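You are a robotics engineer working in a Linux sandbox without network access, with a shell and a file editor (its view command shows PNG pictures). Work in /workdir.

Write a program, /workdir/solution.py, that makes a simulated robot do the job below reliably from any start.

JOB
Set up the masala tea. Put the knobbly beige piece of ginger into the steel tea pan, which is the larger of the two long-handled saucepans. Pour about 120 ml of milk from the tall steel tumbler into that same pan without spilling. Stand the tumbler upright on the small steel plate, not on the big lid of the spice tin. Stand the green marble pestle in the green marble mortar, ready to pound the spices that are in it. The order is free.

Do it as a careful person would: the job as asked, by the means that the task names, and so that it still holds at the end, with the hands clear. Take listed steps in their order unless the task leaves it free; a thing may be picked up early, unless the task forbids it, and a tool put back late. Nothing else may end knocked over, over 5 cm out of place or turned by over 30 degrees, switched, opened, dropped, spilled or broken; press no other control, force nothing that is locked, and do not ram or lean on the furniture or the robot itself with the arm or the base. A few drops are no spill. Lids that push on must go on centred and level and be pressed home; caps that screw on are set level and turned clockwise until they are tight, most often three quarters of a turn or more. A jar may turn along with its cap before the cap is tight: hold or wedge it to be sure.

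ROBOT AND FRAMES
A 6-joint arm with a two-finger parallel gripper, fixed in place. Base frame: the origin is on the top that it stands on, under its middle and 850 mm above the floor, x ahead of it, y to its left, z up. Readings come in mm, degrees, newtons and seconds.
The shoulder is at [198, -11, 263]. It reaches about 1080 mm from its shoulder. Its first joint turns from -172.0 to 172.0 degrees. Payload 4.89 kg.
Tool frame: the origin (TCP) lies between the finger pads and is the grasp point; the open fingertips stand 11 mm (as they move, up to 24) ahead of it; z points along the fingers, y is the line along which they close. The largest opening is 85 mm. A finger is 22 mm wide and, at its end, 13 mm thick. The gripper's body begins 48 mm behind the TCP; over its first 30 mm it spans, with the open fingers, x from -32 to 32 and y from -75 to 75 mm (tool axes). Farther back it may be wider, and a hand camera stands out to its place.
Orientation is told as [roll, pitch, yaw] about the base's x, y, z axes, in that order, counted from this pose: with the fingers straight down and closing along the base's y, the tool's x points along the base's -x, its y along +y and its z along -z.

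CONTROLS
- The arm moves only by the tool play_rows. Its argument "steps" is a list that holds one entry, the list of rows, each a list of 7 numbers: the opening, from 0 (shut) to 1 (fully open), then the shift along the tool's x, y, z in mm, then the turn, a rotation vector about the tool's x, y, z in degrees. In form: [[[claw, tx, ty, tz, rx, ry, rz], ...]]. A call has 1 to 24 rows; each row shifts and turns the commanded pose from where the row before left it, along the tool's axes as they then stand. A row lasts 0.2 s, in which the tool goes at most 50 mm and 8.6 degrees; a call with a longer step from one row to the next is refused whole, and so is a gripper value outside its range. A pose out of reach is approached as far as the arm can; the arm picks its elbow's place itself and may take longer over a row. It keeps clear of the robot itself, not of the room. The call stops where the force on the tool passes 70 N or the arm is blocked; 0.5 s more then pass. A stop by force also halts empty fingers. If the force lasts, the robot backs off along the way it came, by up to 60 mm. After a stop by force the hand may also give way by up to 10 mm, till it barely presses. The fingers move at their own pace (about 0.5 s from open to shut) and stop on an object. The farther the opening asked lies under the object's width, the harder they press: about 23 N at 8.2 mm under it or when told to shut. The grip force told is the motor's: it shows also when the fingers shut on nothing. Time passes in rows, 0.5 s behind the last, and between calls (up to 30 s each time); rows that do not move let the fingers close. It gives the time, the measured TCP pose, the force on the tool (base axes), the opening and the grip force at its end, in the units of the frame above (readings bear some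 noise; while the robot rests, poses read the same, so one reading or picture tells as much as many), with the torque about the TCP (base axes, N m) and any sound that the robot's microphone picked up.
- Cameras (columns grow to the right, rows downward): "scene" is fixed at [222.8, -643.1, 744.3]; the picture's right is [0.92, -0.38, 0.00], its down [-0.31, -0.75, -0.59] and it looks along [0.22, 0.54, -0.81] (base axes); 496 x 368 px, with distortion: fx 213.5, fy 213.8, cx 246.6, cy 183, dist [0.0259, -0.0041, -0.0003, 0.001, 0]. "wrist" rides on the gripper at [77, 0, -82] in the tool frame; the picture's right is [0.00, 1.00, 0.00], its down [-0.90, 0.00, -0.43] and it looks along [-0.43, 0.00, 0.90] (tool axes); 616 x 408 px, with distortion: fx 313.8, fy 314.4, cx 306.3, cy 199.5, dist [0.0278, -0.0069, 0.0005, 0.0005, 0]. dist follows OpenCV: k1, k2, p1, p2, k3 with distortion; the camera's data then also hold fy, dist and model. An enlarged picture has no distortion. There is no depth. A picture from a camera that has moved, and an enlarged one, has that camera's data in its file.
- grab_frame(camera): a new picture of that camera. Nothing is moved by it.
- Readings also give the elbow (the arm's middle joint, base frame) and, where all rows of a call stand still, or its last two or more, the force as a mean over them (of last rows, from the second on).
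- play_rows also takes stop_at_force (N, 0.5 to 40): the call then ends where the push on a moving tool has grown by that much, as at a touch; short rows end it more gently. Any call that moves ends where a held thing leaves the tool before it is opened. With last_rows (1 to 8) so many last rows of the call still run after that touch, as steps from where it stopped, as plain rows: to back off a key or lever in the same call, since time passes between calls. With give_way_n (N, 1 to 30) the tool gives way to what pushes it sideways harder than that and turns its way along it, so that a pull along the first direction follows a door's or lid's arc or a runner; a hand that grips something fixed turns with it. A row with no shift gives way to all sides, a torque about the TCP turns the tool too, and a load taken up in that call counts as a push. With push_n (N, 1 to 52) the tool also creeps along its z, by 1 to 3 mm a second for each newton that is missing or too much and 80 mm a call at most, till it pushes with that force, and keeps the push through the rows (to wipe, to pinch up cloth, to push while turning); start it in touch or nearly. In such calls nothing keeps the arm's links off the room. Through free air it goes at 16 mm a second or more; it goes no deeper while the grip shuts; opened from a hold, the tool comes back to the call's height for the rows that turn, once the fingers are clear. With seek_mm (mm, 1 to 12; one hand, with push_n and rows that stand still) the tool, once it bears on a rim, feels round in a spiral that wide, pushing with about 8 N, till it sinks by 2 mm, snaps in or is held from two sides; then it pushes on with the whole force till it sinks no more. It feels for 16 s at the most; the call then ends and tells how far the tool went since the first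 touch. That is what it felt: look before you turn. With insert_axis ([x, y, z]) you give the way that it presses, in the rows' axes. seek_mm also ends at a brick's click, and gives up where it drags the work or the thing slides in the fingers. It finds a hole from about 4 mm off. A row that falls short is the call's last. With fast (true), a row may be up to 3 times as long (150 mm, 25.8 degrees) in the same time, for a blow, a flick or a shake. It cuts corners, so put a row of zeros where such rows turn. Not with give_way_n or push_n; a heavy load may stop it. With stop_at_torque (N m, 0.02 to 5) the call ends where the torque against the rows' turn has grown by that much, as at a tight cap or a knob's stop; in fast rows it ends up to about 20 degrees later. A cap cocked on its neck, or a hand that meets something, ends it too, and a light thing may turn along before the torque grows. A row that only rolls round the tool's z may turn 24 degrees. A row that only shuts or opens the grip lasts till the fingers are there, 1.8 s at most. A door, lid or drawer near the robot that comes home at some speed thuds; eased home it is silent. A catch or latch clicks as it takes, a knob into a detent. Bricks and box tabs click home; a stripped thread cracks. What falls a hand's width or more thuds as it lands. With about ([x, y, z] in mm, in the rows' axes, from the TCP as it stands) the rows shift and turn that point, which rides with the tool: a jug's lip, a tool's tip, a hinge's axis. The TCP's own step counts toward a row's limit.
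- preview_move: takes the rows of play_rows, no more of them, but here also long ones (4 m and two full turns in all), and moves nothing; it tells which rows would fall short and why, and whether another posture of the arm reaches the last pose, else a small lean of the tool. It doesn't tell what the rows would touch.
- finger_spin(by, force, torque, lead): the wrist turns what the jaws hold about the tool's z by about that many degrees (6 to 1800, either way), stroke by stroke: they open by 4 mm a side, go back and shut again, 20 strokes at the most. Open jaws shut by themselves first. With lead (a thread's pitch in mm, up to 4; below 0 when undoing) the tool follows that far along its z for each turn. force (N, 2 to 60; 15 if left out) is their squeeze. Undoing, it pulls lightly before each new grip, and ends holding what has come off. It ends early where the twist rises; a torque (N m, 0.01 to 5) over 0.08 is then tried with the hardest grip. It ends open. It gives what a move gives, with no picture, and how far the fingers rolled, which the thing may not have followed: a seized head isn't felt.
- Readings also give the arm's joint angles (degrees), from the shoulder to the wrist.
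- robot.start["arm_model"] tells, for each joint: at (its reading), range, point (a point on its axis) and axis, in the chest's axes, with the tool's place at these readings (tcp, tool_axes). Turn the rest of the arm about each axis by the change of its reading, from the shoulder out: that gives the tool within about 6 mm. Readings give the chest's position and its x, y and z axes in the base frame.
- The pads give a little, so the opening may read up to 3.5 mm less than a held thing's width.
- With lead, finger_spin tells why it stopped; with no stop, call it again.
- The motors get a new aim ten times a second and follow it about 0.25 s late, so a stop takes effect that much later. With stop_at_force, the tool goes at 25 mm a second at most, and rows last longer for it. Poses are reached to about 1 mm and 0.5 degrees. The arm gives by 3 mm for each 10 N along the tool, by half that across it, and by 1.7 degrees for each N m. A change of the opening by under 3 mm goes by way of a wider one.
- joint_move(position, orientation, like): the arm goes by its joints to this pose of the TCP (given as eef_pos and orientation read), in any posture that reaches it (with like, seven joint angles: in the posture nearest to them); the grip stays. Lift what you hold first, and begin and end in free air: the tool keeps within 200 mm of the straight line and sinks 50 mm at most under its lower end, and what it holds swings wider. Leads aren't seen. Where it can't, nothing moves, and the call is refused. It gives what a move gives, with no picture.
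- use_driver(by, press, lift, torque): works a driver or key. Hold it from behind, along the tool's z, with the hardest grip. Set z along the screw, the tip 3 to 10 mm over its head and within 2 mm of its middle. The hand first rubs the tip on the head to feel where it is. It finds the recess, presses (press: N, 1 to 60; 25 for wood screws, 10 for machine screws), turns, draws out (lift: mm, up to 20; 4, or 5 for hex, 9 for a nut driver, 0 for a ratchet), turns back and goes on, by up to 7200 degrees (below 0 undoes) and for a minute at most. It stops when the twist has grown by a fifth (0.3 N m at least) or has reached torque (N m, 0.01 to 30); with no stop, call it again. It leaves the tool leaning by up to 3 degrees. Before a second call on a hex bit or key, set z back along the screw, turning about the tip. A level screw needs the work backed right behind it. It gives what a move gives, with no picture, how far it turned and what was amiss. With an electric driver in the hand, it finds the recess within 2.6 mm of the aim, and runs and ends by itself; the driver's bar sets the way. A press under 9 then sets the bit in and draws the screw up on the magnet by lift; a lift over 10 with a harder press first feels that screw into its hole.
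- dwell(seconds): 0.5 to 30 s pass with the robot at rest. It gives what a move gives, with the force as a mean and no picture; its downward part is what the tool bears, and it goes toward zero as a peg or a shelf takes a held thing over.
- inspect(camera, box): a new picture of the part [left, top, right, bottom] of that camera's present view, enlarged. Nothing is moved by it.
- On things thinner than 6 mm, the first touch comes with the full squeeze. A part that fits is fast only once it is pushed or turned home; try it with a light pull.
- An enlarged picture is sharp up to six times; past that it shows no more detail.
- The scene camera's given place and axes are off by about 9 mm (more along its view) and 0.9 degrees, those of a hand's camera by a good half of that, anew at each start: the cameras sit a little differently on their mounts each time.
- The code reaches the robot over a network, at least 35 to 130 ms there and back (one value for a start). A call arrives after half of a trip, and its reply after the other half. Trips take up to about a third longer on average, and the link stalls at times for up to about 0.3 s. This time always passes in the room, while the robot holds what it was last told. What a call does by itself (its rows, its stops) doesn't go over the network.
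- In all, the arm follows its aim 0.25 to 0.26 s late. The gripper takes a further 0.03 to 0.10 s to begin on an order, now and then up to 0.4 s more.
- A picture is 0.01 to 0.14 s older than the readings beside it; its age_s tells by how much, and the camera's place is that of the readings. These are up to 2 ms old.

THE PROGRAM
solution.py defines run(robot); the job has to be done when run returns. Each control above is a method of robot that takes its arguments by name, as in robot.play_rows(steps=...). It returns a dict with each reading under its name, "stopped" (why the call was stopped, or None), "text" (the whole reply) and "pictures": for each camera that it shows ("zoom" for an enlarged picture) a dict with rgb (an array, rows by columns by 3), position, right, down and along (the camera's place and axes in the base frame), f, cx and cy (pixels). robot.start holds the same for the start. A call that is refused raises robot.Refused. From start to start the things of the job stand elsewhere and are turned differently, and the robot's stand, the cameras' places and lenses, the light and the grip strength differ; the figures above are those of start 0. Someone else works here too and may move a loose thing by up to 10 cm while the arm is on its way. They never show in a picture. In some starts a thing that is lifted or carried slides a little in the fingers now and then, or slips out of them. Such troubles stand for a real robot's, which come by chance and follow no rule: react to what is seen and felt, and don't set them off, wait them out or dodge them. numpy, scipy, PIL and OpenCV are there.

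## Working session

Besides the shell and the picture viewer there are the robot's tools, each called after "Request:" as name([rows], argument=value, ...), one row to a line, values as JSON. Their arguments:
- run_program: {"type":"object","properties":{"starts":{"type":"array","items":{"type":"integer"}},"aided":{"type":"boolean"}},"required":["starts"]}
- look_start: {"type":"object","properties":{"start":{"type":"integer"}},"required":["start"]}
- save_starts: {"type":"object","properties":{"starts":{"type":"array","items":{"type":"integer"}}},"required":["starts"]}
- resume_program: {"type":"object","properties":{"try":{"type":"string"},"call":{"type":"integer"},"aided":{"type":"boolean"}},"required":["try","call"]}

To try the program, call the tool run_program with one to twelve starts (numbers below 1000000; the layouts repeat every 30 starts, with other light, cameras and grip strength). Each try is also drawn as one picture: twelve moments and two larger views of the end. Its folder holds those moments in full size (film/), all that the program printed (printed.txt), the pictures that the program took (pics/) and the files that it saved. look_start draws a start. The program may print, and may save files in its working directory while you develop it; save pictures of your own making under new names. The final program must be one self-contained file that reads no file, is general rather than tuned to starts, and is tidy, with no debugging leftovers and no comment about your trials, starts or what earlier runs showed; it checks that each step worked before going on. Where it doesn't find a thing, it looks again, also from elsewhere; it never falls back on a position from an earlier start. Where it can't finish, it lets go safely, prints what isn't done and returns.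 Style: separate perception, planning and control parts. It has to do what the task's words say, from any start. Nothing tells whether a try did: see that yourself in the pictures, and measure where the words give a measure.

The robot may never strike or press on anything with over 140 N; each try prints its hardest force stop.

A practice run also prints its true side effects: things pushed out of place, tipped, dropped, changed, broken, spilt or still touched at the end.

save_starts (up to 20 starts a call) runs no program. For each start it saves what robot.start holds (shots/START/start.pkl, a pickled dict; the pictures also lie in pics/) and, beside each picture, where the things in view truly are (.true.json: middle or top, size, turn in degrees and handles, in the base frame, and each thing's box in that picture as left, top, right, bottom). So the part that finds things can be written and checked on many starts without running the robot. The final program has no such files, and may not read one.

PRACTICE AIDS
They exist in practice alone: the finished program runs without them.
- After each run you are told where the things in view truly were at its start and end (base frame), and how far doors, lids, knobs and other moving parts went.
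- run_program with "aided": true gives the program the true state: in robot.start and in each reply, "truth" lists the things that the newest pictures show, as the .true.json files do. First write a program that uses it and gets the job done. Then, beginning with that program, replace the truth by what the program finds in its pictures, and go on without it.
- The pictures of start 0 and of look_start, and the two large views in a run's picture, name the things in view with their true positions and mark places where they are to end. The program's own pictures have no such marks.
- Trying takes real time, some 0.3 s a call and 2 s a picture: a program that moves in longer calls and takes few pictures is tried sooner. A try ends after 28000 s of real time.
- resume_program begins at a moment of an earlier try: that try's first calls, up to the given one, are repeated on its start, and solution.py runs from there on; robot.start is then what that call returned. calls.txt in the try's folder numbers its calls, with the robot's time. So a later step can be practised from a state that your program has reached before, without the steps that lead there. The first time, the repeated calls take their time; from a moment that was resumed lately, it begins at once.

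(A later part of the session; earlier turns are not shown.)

```bash
cd /workdir && cat src/p2_plan.py
```

```text
# ======================================================================================
# Planning: the arm's kinematics, clearances, routes and grasps
# ======================================================================================

SHOULDER = np.array([60.0, 0.0, 263.0])     # on the first joint's axis
UPPER_ARM, FOREARM, WRIST_SIDE, WRIST_LINK, WRIST_TO_TOOL = 425.0, 392.2, 133.5, 100.0, 242.0
WINDOW_SILL = 125.0                         # how far things on the wall stand out from it
CLUTTER_DEPTH, CLUTTER_TOP = 235.0, 170.0   # the strip along the wall where other things stand
ROOM_TO_GRASP = 3.5                         # with a smaller gap, a thing is shoved into the open first
RAKE_OPENING, RAKE_RUN_UP = 7.0, 16.0
TUMBLER_GRASP = 48.0                        # how far under its rim the tumbler is held
CARRY_TILT = 28.0                           # a tilt of the tumbler that lets the camera see past it
STAND_BACK = 195.0                          # how far short of the pan the tumbler waits
POUR_LAG = (0.8, 0.014)                     # a brisk pour's tilt beyond the brim-full one, and more for each ml
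JOINT_LIMITS = np.array([(-103, 120), (-80, 105), (17, 152), (-55, 255), (12, 168), (-170, 170)])


def solve_arm(poses):
    """Joint angles of the elbow-up posture (NaN out of reach), and the skeleton's points."""
    axes = pose_axes(poses)
    x, z = axes[..., 0], axes[..., 2]
    wrist = poses[:, :3] - WRIST_TO_TOOL * z - SHOULDER
    with np.errstate(invalid="ignore"):
        pan = bearing(wrist) - np.degrees(np.arcsin(WRIST_SIDE / np.hypot(*wrist[:, :2].T)))
        ahead, side = heading(pan), heading(pan + 90)
        link = unit(np.cross(z, side))
        knuckle = wrist - WRIST_LINK * link
        reach, rise = (knuckle * ahead).sum(1), knuckle[:, 2]
        bend = np.arccos((reach ** 2 + rise ** 2 - UPPER_ARM ** 2 - FOREARM ** 2)
                         / (2 * UPPER_ARM * FOREARM))
    lean = np.arctan2(reach, rise) - np.arctan2(FOREARM * np.sin(bend),
                                                UPPER_ARM + FOREARM * np.cos(bend))
    nod = np.degrees(lean + bend - np.arctan2((link * ahead).sum(1), link[:, 2])) + 90
    swing = np.degrees(np.arccos((z * side).sum(1)))
    roll = np.degrees(np.arctan2((np.cross(x, link) * z).sum(1), -(link * x).sum(1)))
    joints = np.stack([pan, np.degrees(lean), np.degrees(bend), (nod + 80) % 360 - 80, swing, roll], 1)
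    elbow = UPPER_ARM * (ahead * np.sin(lean)[:, None] + UP * np.cos(lean)[:, None])
    return joints, dict(side=side, link=link, wrist=wrist + SHOULDER,
                        knuckle=knuckle + SHOULDER, elbow=elbow + SHOULDER)


def hand_shape(opening, hold=None):
    """Balls (x, y, z, radius) in the tool frame that outline the gripper, its camera and its load."""
    y, tip = opening / 2, fingertip(opening)
    knuckle = 62 + 7 * opening / MAX_OPENING
    balls = []
    for s in (-1, 1):
        balls += [(x, s * (y + t), tip - d, 0) for x in (-11, 0, 11) for t in (0, 13)
                  for d in (0, 12, 25, 37)]
        for x in (-14, 0, 14):
            balls += [(x, s * (y + 22), tip - 42, 1), (x, s * (y + 32), tip - 50, 1),
                      (x, s * max(knuckle, y + 32), tip - 72, 2), (x, s * knuckle, tip - 98, 2)]
        balls += [(s * 32, t, -48, 2) for t in (-30, 0, 30)]
        balls += [(s * 19, t * (y + 8), tip - 44, 1) for t in (-1, 1)]
    balls += [(0, 0, z, 48) for z in (-97, -130, -165, -200, -240, -260)]
    balls += [(50, 0, -98, 16), (82, 0, -92, 30)]
    if hold is not None and hold.name == "tumbler":
        for t in np.linspace(0, 1, 5):
            ring = circle(hold.foot + t * RIMS["tumbler"].height * hold.axis, hold.axis,
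                          TUMBLER_FOOT + t * (RIMS["tumbler"].radius - TUMBLER_FOOT), 12)[0]
            balls += [(*point, 0) for point in ring]
    elif hold is not None:
        steps = np.linspace(14, 87, 6) if hold.name == "pestle" else [0]
        balls += [(*(hold.foot + s * hold.axis), 14) for s in steps]
    return np.array(balls, float)


def between(a, b, count):
    t = np.linspace(0, 1, count)[None, :, None]
    return a[:, None] * (1 - t) + b[:, None] * t


def segment_distance(points, a, b):
    along = (b - a)[:, None]
    offset = points - a[:, None]
    t = np.clip((offset * along).sum(-1) / (along * along).sum(-1), 0, 1)
    return np.linalg.norm(offset - t[..., None] * along, axis=-1)


def prism_distance(level, vertical):
    """The signed distance to a prism, from those to its outline and to its top."""
    return (np.hypot(np.maximum(level, 0), np.maximum(vertical, 0))
            + np.minimum(np.maximum(level, vertical), 0))


def post(centre, radius, top):
    return lambda p: prism_distance(np.hypot(p[..., 0] - centre[0], p[..., 1] - centre[1]) - radius,
                                    p[..., 2] - top)


def block(centre, yaw, half_length, half_depth, top, corner=14.0):
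    def distance(p):
        offset = p - at_height(centre, 0)
        level = prism_distance(np.abs(offset @ heading(yaw)) - half_length + corner,
                               np.abs(offset @ heading(yaw + 90)) - half_depth + corner) - corner
        return prism_distance(level, p[..., 2] - top)
    return distance


def rod(a, b, radius):
    def distance(p):
        t = np.clip((p - a) @ (b - a) / ((b - a) @ (b - a)), 0, 1)
        return np.linalg.norm(p - a - t[..., None] * (b - a), axis=-1) - radius
    return distance


def vessel(rim, inner, outer, floor):
    """A round vessel that narrows toward the worktop."""
    def distance(p):
        r = np.hypot(p[..., 0] - rim[0], p[..., 1] - rim[1])
        outside = r - outer + 0.45 * np.clip(24 - p[..., 2], 0, 24)
        wall = prism_distance(np.maximum(outside, inner - r), p[..., 2] - rim[2])
        return np.minimum(wall, prism_distance(outside, p[..., 2] - floor))
    return distance


class Room:
    """What the arm has to keep clear of, as signed distance functions by name."""

    def __init__(self, kitchen, without=()):
        solids = {"stand": block((20, 0), 0, 145, 235, 108)}
        counter = kitchen.counter
        if counter is not None:
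            solids["wall"] = lambda p: counter.wall - WINDOW_SILL - p @ counter.inward
            solids["clutter"] = lambda p: prism_distance(counter.wall - CLUTTER_DEPTH - p @ counter.inward,
                                                         p[..., 2] - CLUTTER_TOP)
        if kitchen.burner is not None:
            solids["stove"] = block(kitchen.stove_point(*STOVE_MIDDLE), bearing(counter.along) - 2,
                                    *STOVE_HALF, STOVE_TOP + 1)
            solids["burner"] = post(kitchen.burner, 97, PAN_FLOOR - 3)
            for number, knob in enumerate(STOVE_KNOBS):
                solids[f"knob {number}"] = post(kitchen.stove_point(*knob), 26, STOVE_TOP - 3)
        for name, (centre, axis) in kitchen.things.items():
            if name == "pan":
                solids[name] = vessel(centre, 71, 77, PAN_FLOOR)
                solids["handle"] = rod(at_height(centre + 90 * kitchen.handle, 198),
                                       at_height(centre + 219 * kitchen.handle, 218), 15)
            elif name == "mortar":
                solids[name] = vessel(centre, 36, MORTAR_RADIUS, MORTAR_FLOOR)
            elif name == "pestle":
                solids[name] = rod(centre - 39 * axis, centre + 39 * axis, PESTLE_RADIUS + 1)
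            elif name == "ginger":
                solids[name] = post(centre, 15, centre[2] + GINGER_HEIGHT / 2)
            else:
                solids[name] = post(centre, RIMS[name].radius + 2, centre[2] + 1)
        self.solids = {name: solid for name, solid in solids.items() if name not in without}

    def distance(self, points):
        return np.min([solid(points) for solid in self.solids.values()], axis=0)

    def clearance(self, poses, shape):
        """Each pose's least gap to the room; far below zero where the arm cannot take the pose."""
        joints, arm = solve_arm(poses)
        hand = poses[:, None, :3] + np.einsum("nij,mj->nmi", pose_axes(poses), shape[:, :3])
        side = arm["side"]
        forearm = arm["elbow"] + 7 * side, arm["knuckle"] - 127 * side
        upper_arm = SHOULDER + 138 * side, arm["elbow"] + 138 * side
        links = np.concatenate([between(arm["wrist"], arm["knuckle"] - 15 * arm["link"], 4),
                                between(arm["knuckle"], arm["knuckle"] - 145 * side, 4),
                                between(*forearm, 8)], 1)
        points = np.concatenate([hand, links], 1)
        radii = np.concatenate([shape[:, 3], np.full(links.shape[1], 62.0)])
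        gap = (self.distance(points) - radii).min(1)
        base = np.broadcast_to(SHOULDER, side.shape)
        for a, b, radius in ((*forearm, 52), (*upper_arm, 68), (base, upper_arm[0], 75),
                             (base - 200 * UP, base, 85)):
            to_arm = (segment_distance(hand, a, b) - shape[:, 3]).min(1) - radius
            gap = np.minimum(gap, 20 + 2 * to_arm)          # the arm's own shape needs less margin
        with np.errstate(invalid="ignore"):
            possible = ((joints > JOINT_LIMITS[:, 0]) & (joints < JOINT_LIMITS[:, 1])).all(1)
            possible &= (points[..., 2] - radii).min(1) > -2.5
        return np.where(possible, gap, -1e3)


def straight(a, b):
    """Closely spaced poses along the straight line from a to b."""
    change = b - a
    change[3] = wrap(change[3])
    count = int(max(np.linalg.norm(change[:3]) / 6, np.abs(change[3:]).max() / 3)) + 2
    return a + np.linspace(0, 1, count)[:, None] * change


def sweep(a, b):
    """Poses from a to b round the first joint, with the hand turning the way its wrist allows."""
    def arm_plane(radius, azimuth):
        return azimuth - np.degrees(np.arcsin(np.minimum(WRIST_SIDE / radius, 1)))

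    def polar(pose):
        radius, azimuth = apart(pose, SHOULDER), bearing(pose[:3] - SHOULDER)
        return np.array([radius, azimuth, pose[2],
                         wrap(pose[3] - 180 - arm_plane(radius, azimuth)), pose[4]])

    p, q = polar(a), polar(b)
    count = int(max(np.linalg.norm(b[:3] - a[:3]) / 12, np.abs(q - p)[3:].max() / 3)) + 2
    share = np.linspace(0, 1, count)
    radius, azimuth, z, yaw, pitch = (p + share[:, None] * (q - p)).T
    place = SHOULDER + radius[:, None] * heading(azimuth)
    poses = np.column_stack([place[:, :2], z, yaw + 180 + arm_plane(radius, azimuth), pitch])
    if (np.abs(solve_arm(poses)[0][:, 4] - 90) > 68).any():     # dip the fingers under the wrist's axis
        poses[:, 4] -= np.maximum(pitch - 66, 0) * np.minimum(5 * np.minimum(share, 1 - share), 1)
    return poses


def plain_routes(a, b):
    """Ways from a to b, the lowest first: across; up, across and down; or round through open space."""
    heights = [z for z in (130, 170, 210, 250, 290, 330, 380) if z > min(a[2], b[2])]
    for z in [0] + heights:
        rise, sink = (make_pose(at_height(p, max(p[2], z)), *p[3:]) for p in (a, b))
        yield np.vstack([straight(a, rise)[:-1], sweep(rise, sink), straight(sink, b)[1:]])
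    across = sweep(a, b)
    for middle in across[[len(across) // 2, -1, 0]]:
        radius = np.clip(apart(middle, SHOULDER), 480, 620)
        for z in (250, 330, 400):
            via = make_pose(at_height(SHOULDER + radius * heading(bearing(middle[:3] - SHOULDER)), z), *middle[3:])
            yield np.vstack([sweep(a, via), sweep(via, b)[1:]])


def sidestep_routes(a, b):
    """Ways that begin or end with a level step, to get out from under something or in under it."""
    for direction in heading(np.arange(0.0, 360.0, 60.0)):
        out, into = shifted(a, 90 * direction), shifted(b, 90 * direction)
        for route in plain_routes(out, b):
            yield np.vstack([straight(a, out)[:-1], route])
        for route in plain_routes(a, into):
            yield np.vstack([route, straight(into, b)[1:]])


def plan_route(room, a, b, shape, routes=plain_routes, margin=30.0):
    """The first way from a to b that keeps the margin, else the clearest if it will do, else None."""
    wanted = min(room.clearance(np.array([a, b]), shape).min() - 1, margin)
    best, best_gap = None, max(min(wanted, wanted / 2), -50)
    for route in routes(a, b):
        if not (np.abs(np.diff(solve_arm(route)[0], axis=0)) < 40).all():
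            continue
        gap = room.clearance(route, shape).min()
        if gap >= max(wanted, -50):
            return route
        if gap > best_gap:
            best, best_gap = route, gap
    return best


def ways_to(room, start, paths, shape):
    """Each of the paths whose beginning can be reached, with the route there."""
    for routes, count in ((plain_routes, 20), (sidestep_routes, 4)):
        for path in paths[:count]:
            route = plan_route(room, start, path[0], shape, routes)
            if route is not None:
                yield path, route


def rank(room, options, shape, least_gap=1.0):
    """The clear paths among the (penalty, path of poses) options, the best first.

    Besides its penalty, an option pays for tight gaps, a stretched elbow and a strained wrist.
    """
    if not options:
        return []
    paths = np.array([path for _, path in options])
    poses = paths.reshape(-1, 5)
    gaps = np.concatenate([room.clearance(part, shape) for part in np.array_split(poses, len(poses) // 400 + 1)])
    gaps = gaps.reshape(len(paths), -1).min(1)
    joints = np.nan_to_num(solve_arm(poses)[0]).reshape(len(paths), -1, 6)
    strain = np.maximum(35 - joints[..., 2], 0) + 0.6 * np.maximum(np.abs(joints[..., 4] - 90) - 45, 0)
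    costs = np.array([penalty for penalty, _ in options]) + strain.max(1) + 300 / (np.maximum(gaps, 0) + 3)
    clear = (gaps > least_gap) & (np.ptp(joints[..., 5], axis=1) < 150)
    clear &= ((joints > JOINT_LIMITS[:, 0] + 3) & (joints < JOINT_LIMITS[:, 1] - 3)).all((1, 2))
    return [paths[index] for index in np.argsort(costs) if clear[index]]


def view_pose(target, distance, yaw, slant, lift=0.0):
    """The pose whose camera sees the target along a ray slanted from straight down toward yaw.

    The target shows lift degrees above the picture's middle.
    """
    eye = target - distance * (heading(yaw) * sind(slant) - UP * cosd(slant))
    return pose_with(CAMERA_IN_HAND, eye, yaw, slant - lift + CAMERA_TILT)


def view_options(room, target, distance, yaw, slant=0.0, hold=None, firm=False, earlier=()):
    """Poses that give a free view of the target, near the wished one and unlike earlier ones."""
    lift = 0.0 if hold is None else 25.0
    slants = slant + np.array([0, 15, -15, 30, -30, 45])
    if hold is not None and hold.name == "tumbler":
        slants = [upright_pitch(hold) - CARRY_TILT + lift - CAMERA_TILT]
    options = []
    for swing in np.arange(-180.0, 180.0, 20.0):
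        for candidate in slants:
            pose = view_pose(target, distance, yaw + swing, candidate, lift)
            eye = pose[:3] + pose_axes(pose) @ CAMERA_IN_HAND
            gap = room.distance(target + np.linspace(0.2, 1, 12)[:, None] * (eye - target)).min()
            options.append((0.6 * abs(candidate - slant) + (0.3 if firm else 0.04) * abs(swing)
                            + 2.0 * max(20 - gap, 0)
                            + sum(40 * (angle_between(unit(eye - target), unit(other - target)) < 20)
                                  for other in earlier), [pose]))
    return options


def approach(pose, distance):
    """The straight way in along the fingers."""
    return [backed_off(pose, d) for d in np.linspace(distance, 0, 5)]


def descent(pose, height):
    return [shifted(pose, h * UP) for h in np.linspace(height, 0, 5)]


def along_worktop(way_in, way):
    """The way in, a level stretch by way, and the same way out."""
    return [*way_in, *(shifted(way_in[-1], share * way) for share in np.linspace(0.2, 1, 5)), shifted(way_in[0], way)]


def low_grasp(point, floor, yaw, pitch, width):
    """The pose with its pads round a low point and the fingertips' corners about at the floor."""
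    z = floor + fingertip(width) * cosd(pitch) + 11 * abs(sind(pitch))
    x = -8 * sind(pitch)
    return pose_with(np.array([x, 0, (z + x * sind(pitch) - point[2]) / cosd(pitch)]), point, yaw, pitch)


def ginger_grasps(ginger, firm=False):
    """Best from straight above and across the piece; a leaning hand only gets it with the pads' corners."""
    floor = ginger.centre[2] - GINGER_HEIGHT / 2
    return [(1.2 * abs(pitch) + 12 * abs(sind(2 * swing)) + 20 * abs(sind(swing)),
             approach(low_grasp(ginger.centre, floor + 0.3, bearing(ginger.axis) + swing, pitch, 20), 70))
            for swing in np.arange(0.0, 360.0, 15.0)
            for pitch in ((0, 8, -8) if firm else (0, 8, -8, 16, -16, 24, -24, 36, -36))]


def ginger_rakes(ginger, way):
    """Down beyond the piece, along the worktop so as to push it by way, and up again."""
    floor = ginger.centre[2] - GINGER_HEIGHT / 2
    options = []
    for flip, pitch in ((180, 22), (180, 30), (180, 38), (0, -22), (0, -30), (0, -38)):
        behind = low_grasp(ginger.centre - 36 * unit(way), floor + 2.0, bearing(way) + flip, pitch, RAKE_OPENING)
        options.append((0.3 * abs(pitch), along_worktop(descent(behind, 70), way + RAKE_RUN_UP * unit(way))))
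    return options


def ginger_releases(pan, hold):
    """Down into the pan, as deep as the knuckles allow."""
    return [(0.8 * drop + 0.1 * abs(ahead),
             descent(pose_with(hold.foot, at_height(pan + ahead * heading(yaw), PAN_FLOOR + 8 + drop), yaw, pitch),
                     150 - drop))
            for yaw in np.arange(0.0, 360.0, 15.0) for pitch in (15, 25, 35)
            for ahead in (0, 15, 30) for drop in (8, 16, 24, 36)]


def tumbler_grasps(rim):
    """From the side, above the milk's weight, yet with room for the tumbler to slide in the fingers."""
    point = rim.centre - TUMBLER_GRASP * UP
    return [(2 * (80 - pitch), approach(make_pose(point - 5 * heading(yaw), yaw, pitch), distance))
            for yaw in np.arange(0.0, 360.0, 6.0) for pitch, distance in ((80, 100), (75, 90), (70, 80))]


def pestle_grasps(pestle, firm=True):
    """On the shaft and leaning over the knob, so that the hand can then hold the pestle on end.

    Unless firm, also steeper and by the knob alone, about which it would swing if lifted.
    """
    rise = np.degrees(np.arcsin(np.clip(pestle.axis[2], -1, 1)))
    places, leans = (14, 22, 28, 34), (28, 35, 42, 50, 58)
    if not firm:
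        places, leans = (*places, 38, 42), (*leans, 21, 14, 7, 0)
    options = []
    for yaw in np.arange(0.0, 360.0, 15.0) if rise > 80 else [bearing(-pestle.axis)]:
        for along, lean in product(places, leans):
            point = pestle.centre + along * pestle.axis
            pose = (low_grasp(point, 2.0, yaw, lean - rise, 30) if point[2] < 20
                    else pose_with(np.array([0, 0, 12.0]), point, yaw, lean - rise))
            penalty = (1.2 * abs(along - 22) + 0.7 * abs(lean - 42)) * (1.0 if firm else 0.2)
            options += [(penalty, approach(pose, 75)), (penalty + 3, descent(pose, 75))]
    return options


def pestle_drags(pestle, way):
    return [(penalty, along_worktop(path, way)) for penalty, path in pestle_grasps(pestle, firm=False)]


def plan_shove(room, counter, name, thing, shape):
    """Clear paths that rake the ginger or drag the pestle, past all else, to where a firm grasp has room."""
    if name == "ginger":
        grasps, shoves, direction = ginger_grasps, ginger_rakes, bearing(SHOULDER - thing.centre)
        body, distances = thing.centre[None], (100, 70, 140, 45, 180)
    else:
        grasps, shoves, direction = pestle_grasps, pestle_drags, bearing(thing.axis)
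        body, distances = at_height(thing.centre, 30) + np.outer([-42, -21, 0, 21, 42], thing.axis), (65, 45, 100, 140)
    least = min(room.distance(body).min() - 1.5, 18)
    ways = [distance * heading(direction + swing) for distance in distances for swing in (0, 15, -15, 30, -30, 45, -45)]
    ways = [way for way in ways if counter.holds(body + way, 28).all() and room.distance(body + way).min() > 21
            and room.distance(np.linspace(body, body + way, 12)).min() > least]
    for gap, way in product((6.0, 1.0), ways):
        paths = rank(room, shoves(thing, way), shape, gap)
        if paths and all(rank(room, grasps(Piece(thing.centre + share * way, thing.axis), True), shape, 6.0)
                         for share in (0.85, 1.15)):
            return paths
    return []


def upright_pitch(hold):
    """The hand's pitch at which the held thing is upright."""
    return np.degrees(np.arctan2(hold.axis[0], -hold.axis[2]))


def standing(hold, foot, yaw):
    """The pose in which the held thing stands upright with its foot at that point."""
    return pose_with(hold.foot, foot, yaw, upright_pitch(hold))


def stand_options(hold, foot, height):
    """Straight down onto the foot's place, then out along the fingers."""
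    poses = [standing(hold, foot + 6 * UP, yaw) for yaw in np.arange(0.0, 360.0, 6.0)]
    return [(0.0, descent(pose, height - 6) + approach(pose, 100)[-2::-1]) for pose in poses]


def bed_options(hold, mortar, pods):
    """As onto the mortar's floor, but beginning above the far side of its top.

    Best with the fingers' closing line across the direction of the pods, so that strokes along it pass them by.
    """
    options = []
    for _, path in stand_options(hold, at_height(mortar, MORTAR_FLOOR), 55):
        yaw = path[0][3]
        over_top = standing(hold, mortar - MORTAR_TOP_RADIUS * heading(yaw) + 20 * UP, yaw)
        options.append((25 * abs(sind(yaw - pods)), [over_top, *path]))
    return options


def milk_held(tilt):
    """The millilitres that the tumbler can hold at this tilt."""
    bottom, lip, depth = TUMBLER_INSIDE
    z = (np.arange(200) + 0.5) / 200 * depth
    radius = bottom + (lip - bottom) * z / depth
    shore = np.clip((lip - (depth - z) * cosd(tilt) / sind(tilt)) / radius, -1, 1)
    return (radius ** 2 * (np.arccos(shore) - shore * np.sqrt(1 - shore ** 2))).mean() * depth / 1000


def tilt_holding(millilitres):
    tilts = np.arange(100.0, 4.0, -1.0)
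    return float(np.interp(millilitres, [milk_held(tilt) for tilt in tilts], tilts))


def pouring_tilt(held, wanted):
    """The tilt at which a brisk pour lets out the wanted part of the millilitres held."""
    return tilt_holding(held - wanted) + POUR_LAG[0] + POUR_LAG[1] * wanted


def tumbler_slide(hold):
    """How far the tumbler has slid up in the fingers."""
    return hold.foot @ hold.axis + RIMS["tumbler"].height - TUMBLER_GRASP


def lip_of(hold):
    """The point in the hand where the milk leaves the tumbler."""
    radius, height = RIMS["tumbler"]
    return hold.foot + height * hold.axis + (radius - 1) * np.cross(hold.axis, [0, 1, 0])


def pour_pose(hold, spot, yaw, tilt):
    """The pose at this tilt with the lip over the spot, and the tumbler's foot above the pan's rim."""
    rise = 14 + (RIMS["tumbler"].height + 10) * cosd(min(tilt + 5, 90)) + 1.7 * max(40 - tilt, 0)
    return pose_with(lip_of(hold), spot + rise * UP, yaw, upright_pitch(hold) - tilt)


def pour_options(hold, pan, tilt):
    """Pours from any side, beginning far enough back to see the pan.

    Best with the lip past the pan's middle, so that drips fall inside.
    """
    options = []
    for yaw in np.arange(0.0, 360.0, 6.0):
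        back = pour_pose(hold, pan - STAND_BACK * heading(yaw), yaw, CARRY_TILT)
        for ahead in (18, 9, 0, -10, -20):
            pour = [pour_pose(hold, pan + ahead * heading(yaw), yaw, t) for t in np.linspace(CARRY_TILT, tilt, 4)]
            options.append((0.6 * (18 - ahead), [*np.linspace(back, pour[0], 4)[:-1], *pour]))
    return options


def pour_spot(path, pan):
    """The point, level with the pan's rim, over which one of those pours keeps the lip."""
    return pan + at_height(path[3] - path[0], 0) - STAND_BACK * heading(path[0, 3])
```

```bash
cd /workdir && cat src/p3_control.py
```

```text
# ======================================================================================
# Control: rows for the arm, the grip, weighing and pictures
# ======================================================================================

MOST_ROWS = 24


class Arm:
    """Plays paths of hand poses, and keeps the latest readings."""

    def __init__(self, robot):
        self.robot = robot
        self.reading = robot.start
        self.opening = MAX_OPENING
        self.aim = self.frame

    @property
    def frame(self):
        """The tool's measured place and axes."""
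        axes = Rotation.from_euler("xyz", self.reading["orientation"], degrees=True).as_matrix()
        return np.array(self.reading["eef_pos"], float), axes @ FINGERS_DOWN

    @property
    def pose(self):
        place, axes = self.frame
        yaw = bearing(axes[:, 1]) + 90
        return make_pose(place, yaw, np.degrees(np.arctan2(axes[:, 2] @ heading(yaw), -axes[2, 2])))

    @property
    def width(self):
        return self.reading["width"]

    def rows(self, poses):
        """The commanded frames from the present one through these poses, and the rows between them."""
        aims = [self.aim] + [(pose[:3], pose_axes(pose)) for pose in poses]
        rows = [[self.opening / MAX_OPENING, *axes.T @ (new_place - place),
                 *Rotation.from_matrix(axes.T @ new_axes).as_rotvec(degrees=True)]
                for (place, axes), (new_place, new_axes) in zip(aims, aims[1:])]
        return aims, np.array(rows).tolist()

    def reaches(self, path):
        """Whether the robot's own preview finds nothing in the way of this path."""
        poses = path[np.linspace(0, len(path) - 1, min(len(path), MOST_ROWS)).round().astype(int)]
        return "would fall short" not in self.robot.preview_move(steps=[self.rows(poses)[1]])

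    def play(self, poses, **options):
        """Plays one row for each pose; False if the arm stopped short of the last."""
        for first in range(0, len(poses), MOST_ROWS):
            aims, rows = self.rows(poses[first:first + MOST_ROWS])
            self.reading = self.robot.play_rows(steps=[rows], **options)
            self.aim, stopped = aims[-1], self.reading["stopped"]
            if stopped or self.miss(self.aim).max() > 2:
                self.rest()
                distance, angle = self.miss(self.aim)
                self.take_aim(min(aims, key=lambda aim: self.miss(aim) @ [1, 3])[1])
                if stopped or distance > 20 or angle > 5:
                    return False
        return True

    def miss(self, aim):
        """How far the tool is from a frame: the distance and the angle."""
        place, axes = self.frame
        return np.array([np.linalg.norm(place - aim[0]), np.degrees(Rotation.from_matrix(axes.T @ aim[1]).magnitude())])

    def take_aim(self, axes):
        """Goes on from where the tool is; with these commanded axes, unless it is turned off them."""
        self.aim = self.frame[0], axes
        if self.miss(self.aim)[1] > 1.0:
            self.aim = self.frame

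    def follow(self, path, step=36.0, angle=6.0, **options):
        """Follows a path of close poses, easing in and out, by at most step and angle a row."""
        path = np.array(path)
        path[:, 3] = np.unwrap(path[:, 3], period=360)
        change = np.diff(path, axis=0)
        joints = np.nan_to_num(np.abs(np.diff(solve_arm(path)[0], axis=0))).max(1)
        cost = np.max([np.linalg.norm(change[:, :3], axis=1) / step,
                       np.linalg.norm(change[:, 3:], axis=1) / angle, joints / 10], 0)
        cost = np.concatenate([[0], np.cumsum(cost + 1e-9)])
        count = int(np.ceil(cost[-1] + 1.4))
        calls = -(-count // MOST_ROWS)
        pace = np.ones((calls, -(-count // calls) + (calls > 1)))[:, :MOST_ROWS]
        pace[:, [0, -1]] = 0.4
        marks = np.cumsum(pace) / pace.sum() * cost[-1]
        poses = np.column_stack([np.interp(marks, cost, column) for column in path.T])
        return all(self.play(part, **options) for part in np.split(poses, calls))

    def line(self, pose, step=16.0, angle=4.0, **options):
        return self.follow(straight(self.pose, pose), step, angle, **options)

    def settle(self, pose):
        """Comes to rest and takes out what is left of the error to a pose just moved to."""
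        self.rest()
        if np.linalg.norm(self.frame[0] - pose[:3]) > 0.7:
            self.take_aim(self.aim[1])
            self.play([pose, pose])

    def rest(self, seconds=0.5):
        self.reading = self.robot.dwell(seconds=seconds)

    def grip(self, opening, gently=False):
        """Sets the opening, at once or in small steps."""
        count = max(int(abs(opening - self.width) / 3.3), 1) if gently else 1
        steps = np.clip(np.linspace(self.width, opening, count + 1)[1:] / MAX_OPENING, 0, 1)
        self.opening = opening
        self.reading = self.robot.play_rows(steps=[[[step] + [0.0] * 6 for step in steps.tolist()]])

    def weigh(self):
        """The downward load on the tool, as a mean over a minute."""
        loads = []
        for _ in range(2):
            self.rest(30.0)
            loads.append(-self.reading["mean force"][2])
        return np.mean(loads)

    def picture(self, camera="wrist"):
        self.reading = {**self.reading, **self.robot.grab_frame(camera=camera)}
        return self.reading["pictures"][camera]
```

```bash
cd /workdir && cat src/p4_job.py
```

```text
# ======================================================================================
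# The job
# ======================================================================================

Grip = namedtuple("Grip", "grasps opening least most release")  # widths: to enter, when held, to let go
GRIPS = {
    "ginger": Grip(ginger_grasps, 46.0, 10.0, 31.0, 36.0),
    "tumbler": Grip(tumbler_grasps, MAX_OPENING, 60.0, 80.0, MAX_OPENING),
    "pestle": Grip(pestle_grasps, 39.0, 22.0, 35.0, 44.0),
}
MILK_ENOUGH = MILK_ML - 7.0
MOST_SLIDE = 20.0                       # of the tumbler in the fingers, before it is taken anew
POURING_SLIDE, POURING_SWING = 12.0, 5.0    # the same before a pour
RUBBING_FORCE, RUBBING_LIMIT = 1.5, 3.5     # light enough not to bruise the spices
RUBBING_LINES = ((6, 0.0), (3, 0.1), (7, 0.2), (0, 0.3), (5, 0.5), (2, 1.0), (4, 20.0))     # offset, height allowed
ON_THE_FLOOR = MORTAR_FLOOR + 0.6
SURVEY_SHIFTS = (0.0, 20.0, -20.0, 40.0, 10.0, -10.0, 30.0)     # one for each attempt at a step


class Trouble(Exception):
    """A step cannot go on as planned."""


class NoWay(Trouble):
    """The arm has no clear way to where it is to go."""


class Cook:
    """Does the steps of the job, and checks each of them."""

    def __init__(self, robot):
        self.robot, self.arm, self.kitchen = robot, Arm(robot), Kitchen()
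        self.milk = MilkGauge()
        self.hold = self.taken_from = None
        self.bumps = []

    # ---------------------------------------------------------------- moving

    def room(self, *without):
        return Room(self.kitchen, without)

    def go(self, paths):
        """Travels to the beginning of the first of these paths that can be reached, and gives it."""
        shape = hand_shape(max(self.arm.width, self.arm.opening), self.hold)
        for path, route in ways_to(self.room(), self.arm.pose, paths, shape):
            if self.arm.reaches(np.vstack([route, path])):
                arrived = self.arm.follow(route, step=40.0 if self.hold is None else 26.0)
                self.check_grip()
                if not arrived:
                    raise Trouble("the arm was stopped on its way")
                return path
        raise NoWay("there is no clear way")

    def move(self, pose, step=16.0, **options):
        arrived = self.arm.line(pose, step, **options)
        self.check_grip()
        if not arrived:
            raise Trouble("the hand was stopped")

    def touch_down(self, lowest, step=0.7):
        """Lowers the held thing till it touches, and gives the height of its foot; None if it never does."""
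        pose = self.arm.pose
        drops = np.arange(0.0, self.foot()[2] - lowest, step) + step
        touched = not self.arm.play([shifted(pose, -drop * UP) for drop in drops], stop_at_force=2.0)
        self.check_grip()
        return self.foot()[2] if touched else None

    def foot(self):
        place, axes = self.arm.frame
        return place + axes @ self.hold.foot

    # ---------------------------------------------------------------- looking

    def view(self):
        self.arm.rest()
        self.check_grip()
        return self.kitchen.view(self.arm.picture(), self.arm.frame[1])

    def snap(self):
        """A picture at rest. A held tumbler has to show in it, not far from where it was gripped."""
        view = self.view()
        if self.hold is not None and self.hold.name == "tumbler":
            if not self.track_tumbler(view) or abs(tumbler_slide(self.hold)) > MOST_SLIDE:
                raise Trouble("the tumbler has slid in the fingers")
        return view

    def look(self, target, distance, yaw=None, slant=0.0, subject=None, earlier=()):
        """A picture of the target, from the wished side or else from the nearest one that will do."""
        options = view_options(self.room(subject), target, distance, self.arm.pose[3] if yaw is None else yaw,
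                               slant, self.hold, yaw is not None, [view.eye for view in earlier])
        self.go(rank(self.room(), options, hand_shape(self.arm.width, self.hold)))
        return self.snap()

    def find_worktop(self):
        """Looks down toward the marble things, or all round, till the worktop's edges are seen."""
        marble = find_marble(View(self.arm.picture("scene")))
        directions = [] if marble is None else [bearing(marble - SHOULDER)]
        views = []
        for direction in directions + [-40.0, -10.0, -70.0, 20.0]:
            target = at_height(SHOULDER, 0) + 480 * heading(direction)
            views += [self.look(target, 600, direction + side) for side in (180, 90)]
            self.kitchen.read_counter(views)
            if self.kitchen.counter is not None:
                return views
        raise Trouble("the worktop is not seen")

    def survey(self, aside):
        """Looks over the worktop from several sides, and finds all things anew."""
        kitchen = self.kitchen
        self.open_hand()
        views = self.find_worktop() if kitchen.counter is None else []
        counter = kitchen.counter
        along, inward = bearing(counter.along), bearing(counter.inward)
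        for u, v, distance, yaw, slant in ((510, 350, 560, along + 180, 0), (560, 90, 560, inward, 0),
                                           (900, 300, 560, along + 180, -18), (890, 270, 580, along + 35, 22)):
            with suppress(NoWay):
                views.append(self.look(counter.point(u + aside, counter.front + v), distance, yaw + aside, slant))
        if len(views) < 3:
            raise Trouble("the worktop cannot be looked over")
        kitchen.read_survey(views)

    def locate(self, name):
        """Sees the thing from near by, following it up if it is not where it was."""
        kitchen, views = self.kitchen, []
        if name not in kitchen.things:
            raise Trouble(f"the {name} is not seen")
        near = 240.0 if self.hold is None else 290.0
        for distance in (near, near + 130, near, near + 130, near):
            views.append(self.look(kitchen.place(name), distance, subject=name, earlier=views))
            if kitchen.confirm(views[-1], name):
                return views[-1]
            kitchen.search(views[-2:], name)
        raise Trouble(f"the {name} is not seen")

    def arrive(self, name, plan, loads=None):
        """Goes to the beginning of a planned path, and gives the path once the thing is seen at its end.

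        Paths on which the hand has touched something come last. If loads is a list, a weighing is added to it.
        """
        def bumped(path):
            return sum(np.abs(path - bump).max(1).min() < 4 for bump in self.bumps)

        for _ in range(4):
            planned = self.kitchen.place(name)
            path = self.go(sorted(plan(), key=bumped))
            if loads is not None:
                loads.append(self.arm.weigh())
            view = self.snap()
            if self.kitchen.confirm(view, name):
                return shifted(path, self.kitchen.place(name) - planned)
            self.kitchen.search([view], name)
            self.locate(name)
        raise Trouble(f"the {name} is not where it was")

    # ---------------------------------------------------------------- holding

    def check_grip(self):
        if self.hold is not None and not GRIPS[self.hold.name].least < self.arm.width < GRIPS[self.hold.name].most:
            name, self.hold = self.hold.name, None
            raise Trouble(f"the {name} is not in the hand")

    def track_tumbler(self, view):
        """Takes from the picture how the tumbler sits in the fingers now; False if it does not show that."""
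        hold, support = find_held_tumbler(view, self.arm.frame)
        if support > 0.6:
            self.hold = hold
        return support > 0.6

    def open_hand(self, opening=MAX_OPENING):
        if abs(self.arm.opening - opening) > 0.5:
            self.arm.grip(opening)

    def reach_in(self, first, last):
        """Goes the last stretch toward a thing, and back again if the hand touches anything."""
        self.move(first)
        if not self.arm.line(last, 5.0, stop_at_force=5.0):
            self.bumps.append(last)
            self.arm.line(first)
            raise Trouble("the hand touched something on its way in")
        self.arm.settle(last)

    def shove_free(self, name):
        """If no firm grasp has room, first brings the thing along the worktop to where one has."""
        kitchen, grip = self.kitchen, GRIPS[name]
        shape = hand_shape(grip.opening)

        def plan():
            return plan_shove(self.room(name), kitchen.counter, name, kitchen.things[name], shape)

        if (kitchen.place(name)[2] > 20 or rank(self.room(name), grip.grasps(kitchen.things[name], True), shape,
                                                ROOM_TO_GRASP) or not plan()):
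            return
        path = self.arrive(name, plan)
        first, down, end = path[[0, 4, -2]]
        if name == "ginger":
            self.open_hand(RAKE_OPENING)
        self.reach_in(first, down)
        if name == "pestle":
            self.arm.grip(grip.least, gently=True)
        self.arm.line(shifted(end, UP), 5.0, stop_at_force=12.0)
        if name == "pestle":
            self.arm.grip(grip.opening, gently=True)
        way = at_height(self.arm.pose - down, 0)
        self.move(shifted(first, way), 8.0)
        self.open_hand(grip.opening)
        centre, axis = kitchen.things[name]
        kitchen.things[name] = Piece(centre + way - (name == "ginger") * RAKE_RUN_UP * unit(way), axis)
        self.locate(name)

    def take(self, name, loads=None):
        """Grasps the thing and lifts it clear."""
        kitchen, grip = self.kitchen, GRIPS[name]
        if self.hold is not None:
            raise Trouble("the hand is not free")
        self.locate(name)
        self.open_hand(grip.opening)
        if name != "tumbler":
            self.shove_free(name)
        shape = hand_shape(grip.opening)
        path = self.arrive(name, lambda: rank(self.room(name), grip.grasps(kitchen.things[name]), shape), loads)
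        self.reach_in(path[0], path[-1])
        centre, axis = kitchen.things.pop(name)
        place, axes = self.arm.frame
        foot = centre - {"tumbler": RIMS["tumbler"].height, "pestle": PESTLE_HALF, "ginger": 0.0}[name] * axis
        self.arm.grip(grip.least, gently=True)
        self.arm.grip(0.0)
        self.hold, self.taken_from = Hold(name, axes.T @ (foot - place), axes.T @ axis), (foot, path)
        self.check_grip()
        self.move(shifted(path[-1], 40 * UP) if name == "tumbler" else path[0], 8.0)

    def let_go(self, way_out):
        """Opens gradually and backs out."""
        name, self.hold = self.hold.name, None
        self.arm.grip(GRIPS[name].release, gently=True)
        self.move(way_out, 10.0)

    def stand_tumbler(self, foot):
        """Stands the held tumbler with its foot at that point, unless it touches at another height."""
        path = self.go(rank(self.room(), stand_options(self.hold, foot, 45), hand_shape(MAX_OPENING)))
        above, below = (5, 8) if self.track_tumbler(self.view()) else (20, 40)
        self.move(standing(self.hold, foot + (above + 11) * UP, path[0, 3]), 8.0, stop_at_force=3.0)
        height = self.touch_down(foot[2] - below, 1.1)
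        if height is None or height > foot[2] + above:
            self.move(path[0])
            return False
        self.let_go(backed_off(self.arm.pose, 100))
        self.kitchen.things["tumbler"] = Piece(foot + RIMS["tumbler"].height * UP, UP)
        return True

    def put_back(self):
        """Puts the held thing down where it was taken from."""
        foot, path = self.taken_from
        if self.hold.name == "tumbler":
            if not self.stand_tumbler(foot):
                raise Trouble("the tumbler's place is not free")
        else:
            self.go([path])
            self.arm.line(path[-1], 4.0, stop_at_force=3.0)
            self.let_go(path[0])

    def recover(self):
        """After a trouble: sets down what is still held, and lifts the hand out of the way."""
        try:
            self.arm.rest()
            self.check_grip()
            if self.hold is not None:
                self.put_back()
        except (Trouble, self.robot.Refused):
            if self.hold is not None:
                self.set_down_here()
        pose = self.arm.pose
        ways = [(0.0, [backed_off(pose, 70)]), (0.0, [shifted(pose, 70 * UP)])]
        for path in rank(self.room(), ways, hand_shape(self.arm.width))[:1]:
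            self.arm.line(path[0], stop_at_force=10.0)

    def set_down_here(self):
        """The last resort: lowers the held thing onto what is under it, and opens."""
        if self.kitchen.counter.holds(self.foot(), 30):
            self.arm.line(shifted(self.arm.pose, -(self.foot()[2] + 3) * UP), 3.0, stop_at_force=3.0)
            name, self.hold = self.hold.name, None
            self.arm.grip(GRIPS[name].release, gently=True)

    # ---------------------------------------------------------------- the ginger

    def ginger_in_pan(self):
        views = []
        self.locate("pan")
        for _ in range(2):
            views.append(self.look(at_height(self.kitchen.place("pan"), PAN_FLOOR), 300, subject="pan", earlier=views))
            if self.kitchen.ginger_is_in_pan(views[-1]):
                return True
        return False

    def add_ginger(self):
        kitchen = self.kitchen
        if "ginger" not in kitchen.things and self.ginger_in_pan():
            return
        self.locate("pan")
        self.take("ginger")
        path = self.arrive("pan", lambda: rank(self.room(), ginger_releases(kitchen.place("pan"), self.hold),
                                               hand_shape(GRIPS["ginger"].release, self.hold)))
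        self.move(path[0])
        self.arm.line(path[-1], 5.0, stop_at_force=4.0)
        self.check_grip()
        self.let_go(path[0])
        self.open_hand()
        if not self.ginger_in_pan():
            raise Trouble("the ginger is not seen in the pan")

    # ---------------------------------------------------------------- the milk and the tumbler

    def check_pouring_grip(self):
        swing = upright_pitch(self.hold) - self.taken_from[1][-1, 4]
        if abs(swing) > POURING_SWING or abs(tumbler_slide(self.hold)) > POURING_SLIDE:
            raise Trouble("the tumbler has shifted in the fingers")

    def tilt(self, spot, yaw, first, last):
        poses = [pour_pose(self.hold, spot, yaw, tilt) for tilt in np.linspace(first, last, 12)]
        self.move(poses[0])
        if not self.arm.follow(poses, 16.0, 4.0):
            raise Trouble("the hand was stopped")

    def pour_once(self, extra_tilt):
        """Pours about what is still missing, in one brisk tilt, and weighs what is left."""
        kitchen, arm, milk = self.kitchen, self.arm, self.milk
        most_tilt = pouring_tilt(milk.left, MILK_ML - milk.poured) + extra_tilt + 3
        path = self.arrive("pan", lambda: rank(self.room(), pour_options(self.hold, kitchen.place("pan"), most_tilt),
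                                               hand_shape(arm.width, self.hold)), milk.held)
        if milk.poured >= MILK_ENOUGH:
            return
        self.check_pouring_grip()
        brim, full_tilt = tilt_holding(milk.left), pouring_tilt(milk.left, MILK_ML - milk.poured) + extra_tilt
        spot, yaw = pour_spot(path, kitchen.place("pan")), path[0, 3]
        self.tilt(spot, yaw, CARRY_TILT, brim - 12)
        self.snap()
        self.move(pour_pose(self.hold, spot, yaw, brim - 8))
        tilts = np.concatenate([np.linspace(brim - 8, full_tilt, 15)[1:], np.full(5, full_tilt),
                                full_tilt - 7.0 * np.arange(1, 6)])
        milk.begin_pour()
        if not arm.play([pour_pose(self.hold, spot, yaw, tilt) for tilt in tilts]):
            raise Trouble("the hand was stopped while pouring")
        self.tilt(spot, yaw, tilts[-1], CARRY_TILT)
        arm.rest(2.0)
        self.move(path[0])
        milk.held.append(arm.weigh())
        if abs(milk.poured - MILK_ENOUGH) < 4:
            milk.held.append(arm.weigh())

    def pour_milk(self):
        milk, extra_tilt = self.milk, 0.0
        self.take("tumbler", milk.empty)
        self.snap()
        self.check_pouring_grip()
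        milk.held.append(self.arm.weigh())
        for _ in range(5):
            before = milk.poured
            if before >= MILK_ENOUGH:
                return
            self.pour_once(extra_tilt)
            extra_tilt += 1.0 * (milk.poured - before < 4)
        if milk.poured < MILK_ENOUGH:
            raise Trouble("too little milk came out")

    def tumbler_on_plate(self):
        kitchen = self.kitchen
        self.locate("tumbler")
        if "plate" not in kitchen.things or apart(kitchen.place("tumbler"), kitchen.place("plate")) > 40:
            return False
        view = self.look(kitchen.place("tumbler"), 380, subject="tumbler")
        return kitchen.confirm(view, "plate") and apart(kitchen.place("tumbler"), kitchen.place("plate")) < 14

    def park_tumbler(self):
        if self.hold is None:
            if self.tumbler_on_plate():
                return
            self.locate("plate")
            self.take("tumbler")
        for _ in range(3):
            self.locate("plate")
            if self.stand_tumbler(at_height(self.kitchen.place("plate"), PLATE_FLOOR)):
                break
        else:
            raise Trouble("the tumbler does not come down on the plate")
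        if not self.tumbler_on_plate():
            raise Trouble("the tumbler is not seen on the plate")

    # ---------------------------------------------------------------- the pestle

    def pestle_stands(self):
        """Whether the pestle is upright in the mortar, as seen from two sides."""
        kitchen = self.kitchen
        views = [self.locate("mortar")]
        views.append(self.look(kitchen.place("mortar"), 260, self.arm.pose[3] + 80, 30.0, "mortar", views))
        pestle, misfit = find_pestle_in_mortar(views, kitchen.place("mortar"))
        if misfit < 0.16:
            kitchen.things["pestle"] = pestle
        return misfit < 0.16 and angle_between(pestle.axis, UP) < 15

    def rub(self, target, yaw):
        """Slides the pestle's head lightly over what is under it to the target; gives its height there."""
        arm, foot = self.arm, self.foot()
        points = np.linspace(foot, at_height(target, foot[2]), int(apart(foot, target) / 1.1) + 2)[1:]
        arm.take_aim(arm.aim[1])
        arm.play([standing(self.hold, point, yaw) for point in points], push_n=RUBBING_FORCE,
                 stop_at_force=RUBBING_LIMIT, insert_axis=(arm.frame[1].T @ -UP).tolist())
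        arm.rest()
        arm.take_aim(arm.aim[1])
        self.check_grip()
        return self.foot()[2]

    def clear_floor(self, middle, yaw):
        """Sets the pestle down on the spices and edges them aside; gives its height, None if it misses.

        The strokes follow the fingers' closing line, in which the pestle cannot swing.
        """
        side = 11 * heading(yaw + 90)
        self.arm.line(standing(self.hold, middle + side + 12 * UP, yaw), 3.0, stop_at_force=3.0)
        if self.foot()[2] > MORTAR_FLOOR + 20 or self.touch_down(MORTAR_FLOOR - 5) is None:
            return None
        for end in (-side, side, -side):
            if self.rub(middle + end, yaw) < ON_THE_FLOOR:
                break
        return self.rub(middle, yaw)

    def bed_pestle(self, pods, offset):
        """Brings the held pestle down in the mortar, away from the pods; gives its height, None if it misses.

        A touch on the mortar's top first tells how far the pestle stands out of the hand.
        """
        mortar = self.kitchen.place("mortar")
        yaw = self.go(rank(self.room(), bed_options(self.hold, mortar, pods), hand_shape(GRIPS["pestle"].release)))[0, 3]
        top = self.touch_down(mortar[2] - 18)
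        if top is None:
            return None
        self.hold = self.hold._replace(foot=self.hold.foot - (top - mortar[2]) * self.hold.axis)
        self.move(shifted(self.arm.pose, 12 * UP))
        self.move(standing(self.hold, mortar + 12 * UP, yaw))
        return self.clear_floor(at_height(mortar, MORTAR_FLOOR) - offset * heading(pods), yaw)

    def stand_pestle(self):
        kitchen = self.kitchen
        if "mortar" not in kitchen.things:
            raise Trouble("the mortar is not seen")
        if "pestle" not in kitchen.things or apart(kitchen.place("pestle"), kitchen.place("mortar")) < MORTAR_RADIUS:
            if self.pestle_stands():
                return
        pods = find_pods(self.locate("mortar"), kitchen.place("mortar"))
        self.take("pestle")
        for offset, slack in RUBBING_LINES:
            self.locate("mortar")
            height = self.bed_pestle(pods, offset)
            if height is not None and height < ON_THE_FLOOR + slack:
                break
            self.move(shifted(self.arm.pose, (RIMS["mortar"].height + 30 - self.foot()[2]) * UP), 8.0)
        else:
            raise Trouble("the pestle does not come down in the mortar")
        self.let_go(backed_off(self.arm.pose, 100))
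        kitchen.things["pestle"] = Piece(at_height(kitchen.place("mortar"), MORTAR_FLOOR + PESTLE_HALF), UP)
        self.open_hand()
        if not self.pestle_stands():
            raise Trouble("the pestle is not seen upright in the mortar")

    # ---------------------------------------------------------------- all steps

    def attempt(self, step):
        """Does the step, beginning afresh after each trouble. Gives the last trouble if it fails."""
        for aside in SURVEY_SHIFTS:
            try:
                if self.hold is None:
                    self.survey(aside)
                step()
                return None
            except (Trouble, self.robot.Refused) as error:
                trouble = str(error)
                self.recover()
        return trouble


def run(robot):
    cook = Cook(robot)
    steps = {
        "putting the ginger into the pan": cook.add_ginger,
        "pouring the milk": cook.pour_milk,
        "standing the tumbler on the plate": cook.park_tumbler,
        "standing the pestle in the mortar": cook.stand_pestle,
    }
    for name, step in steps.items():
        trouble = cook.attempt(step)
        if trouble:
            print(f"Not done: {name}, as {trouble}.")
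```

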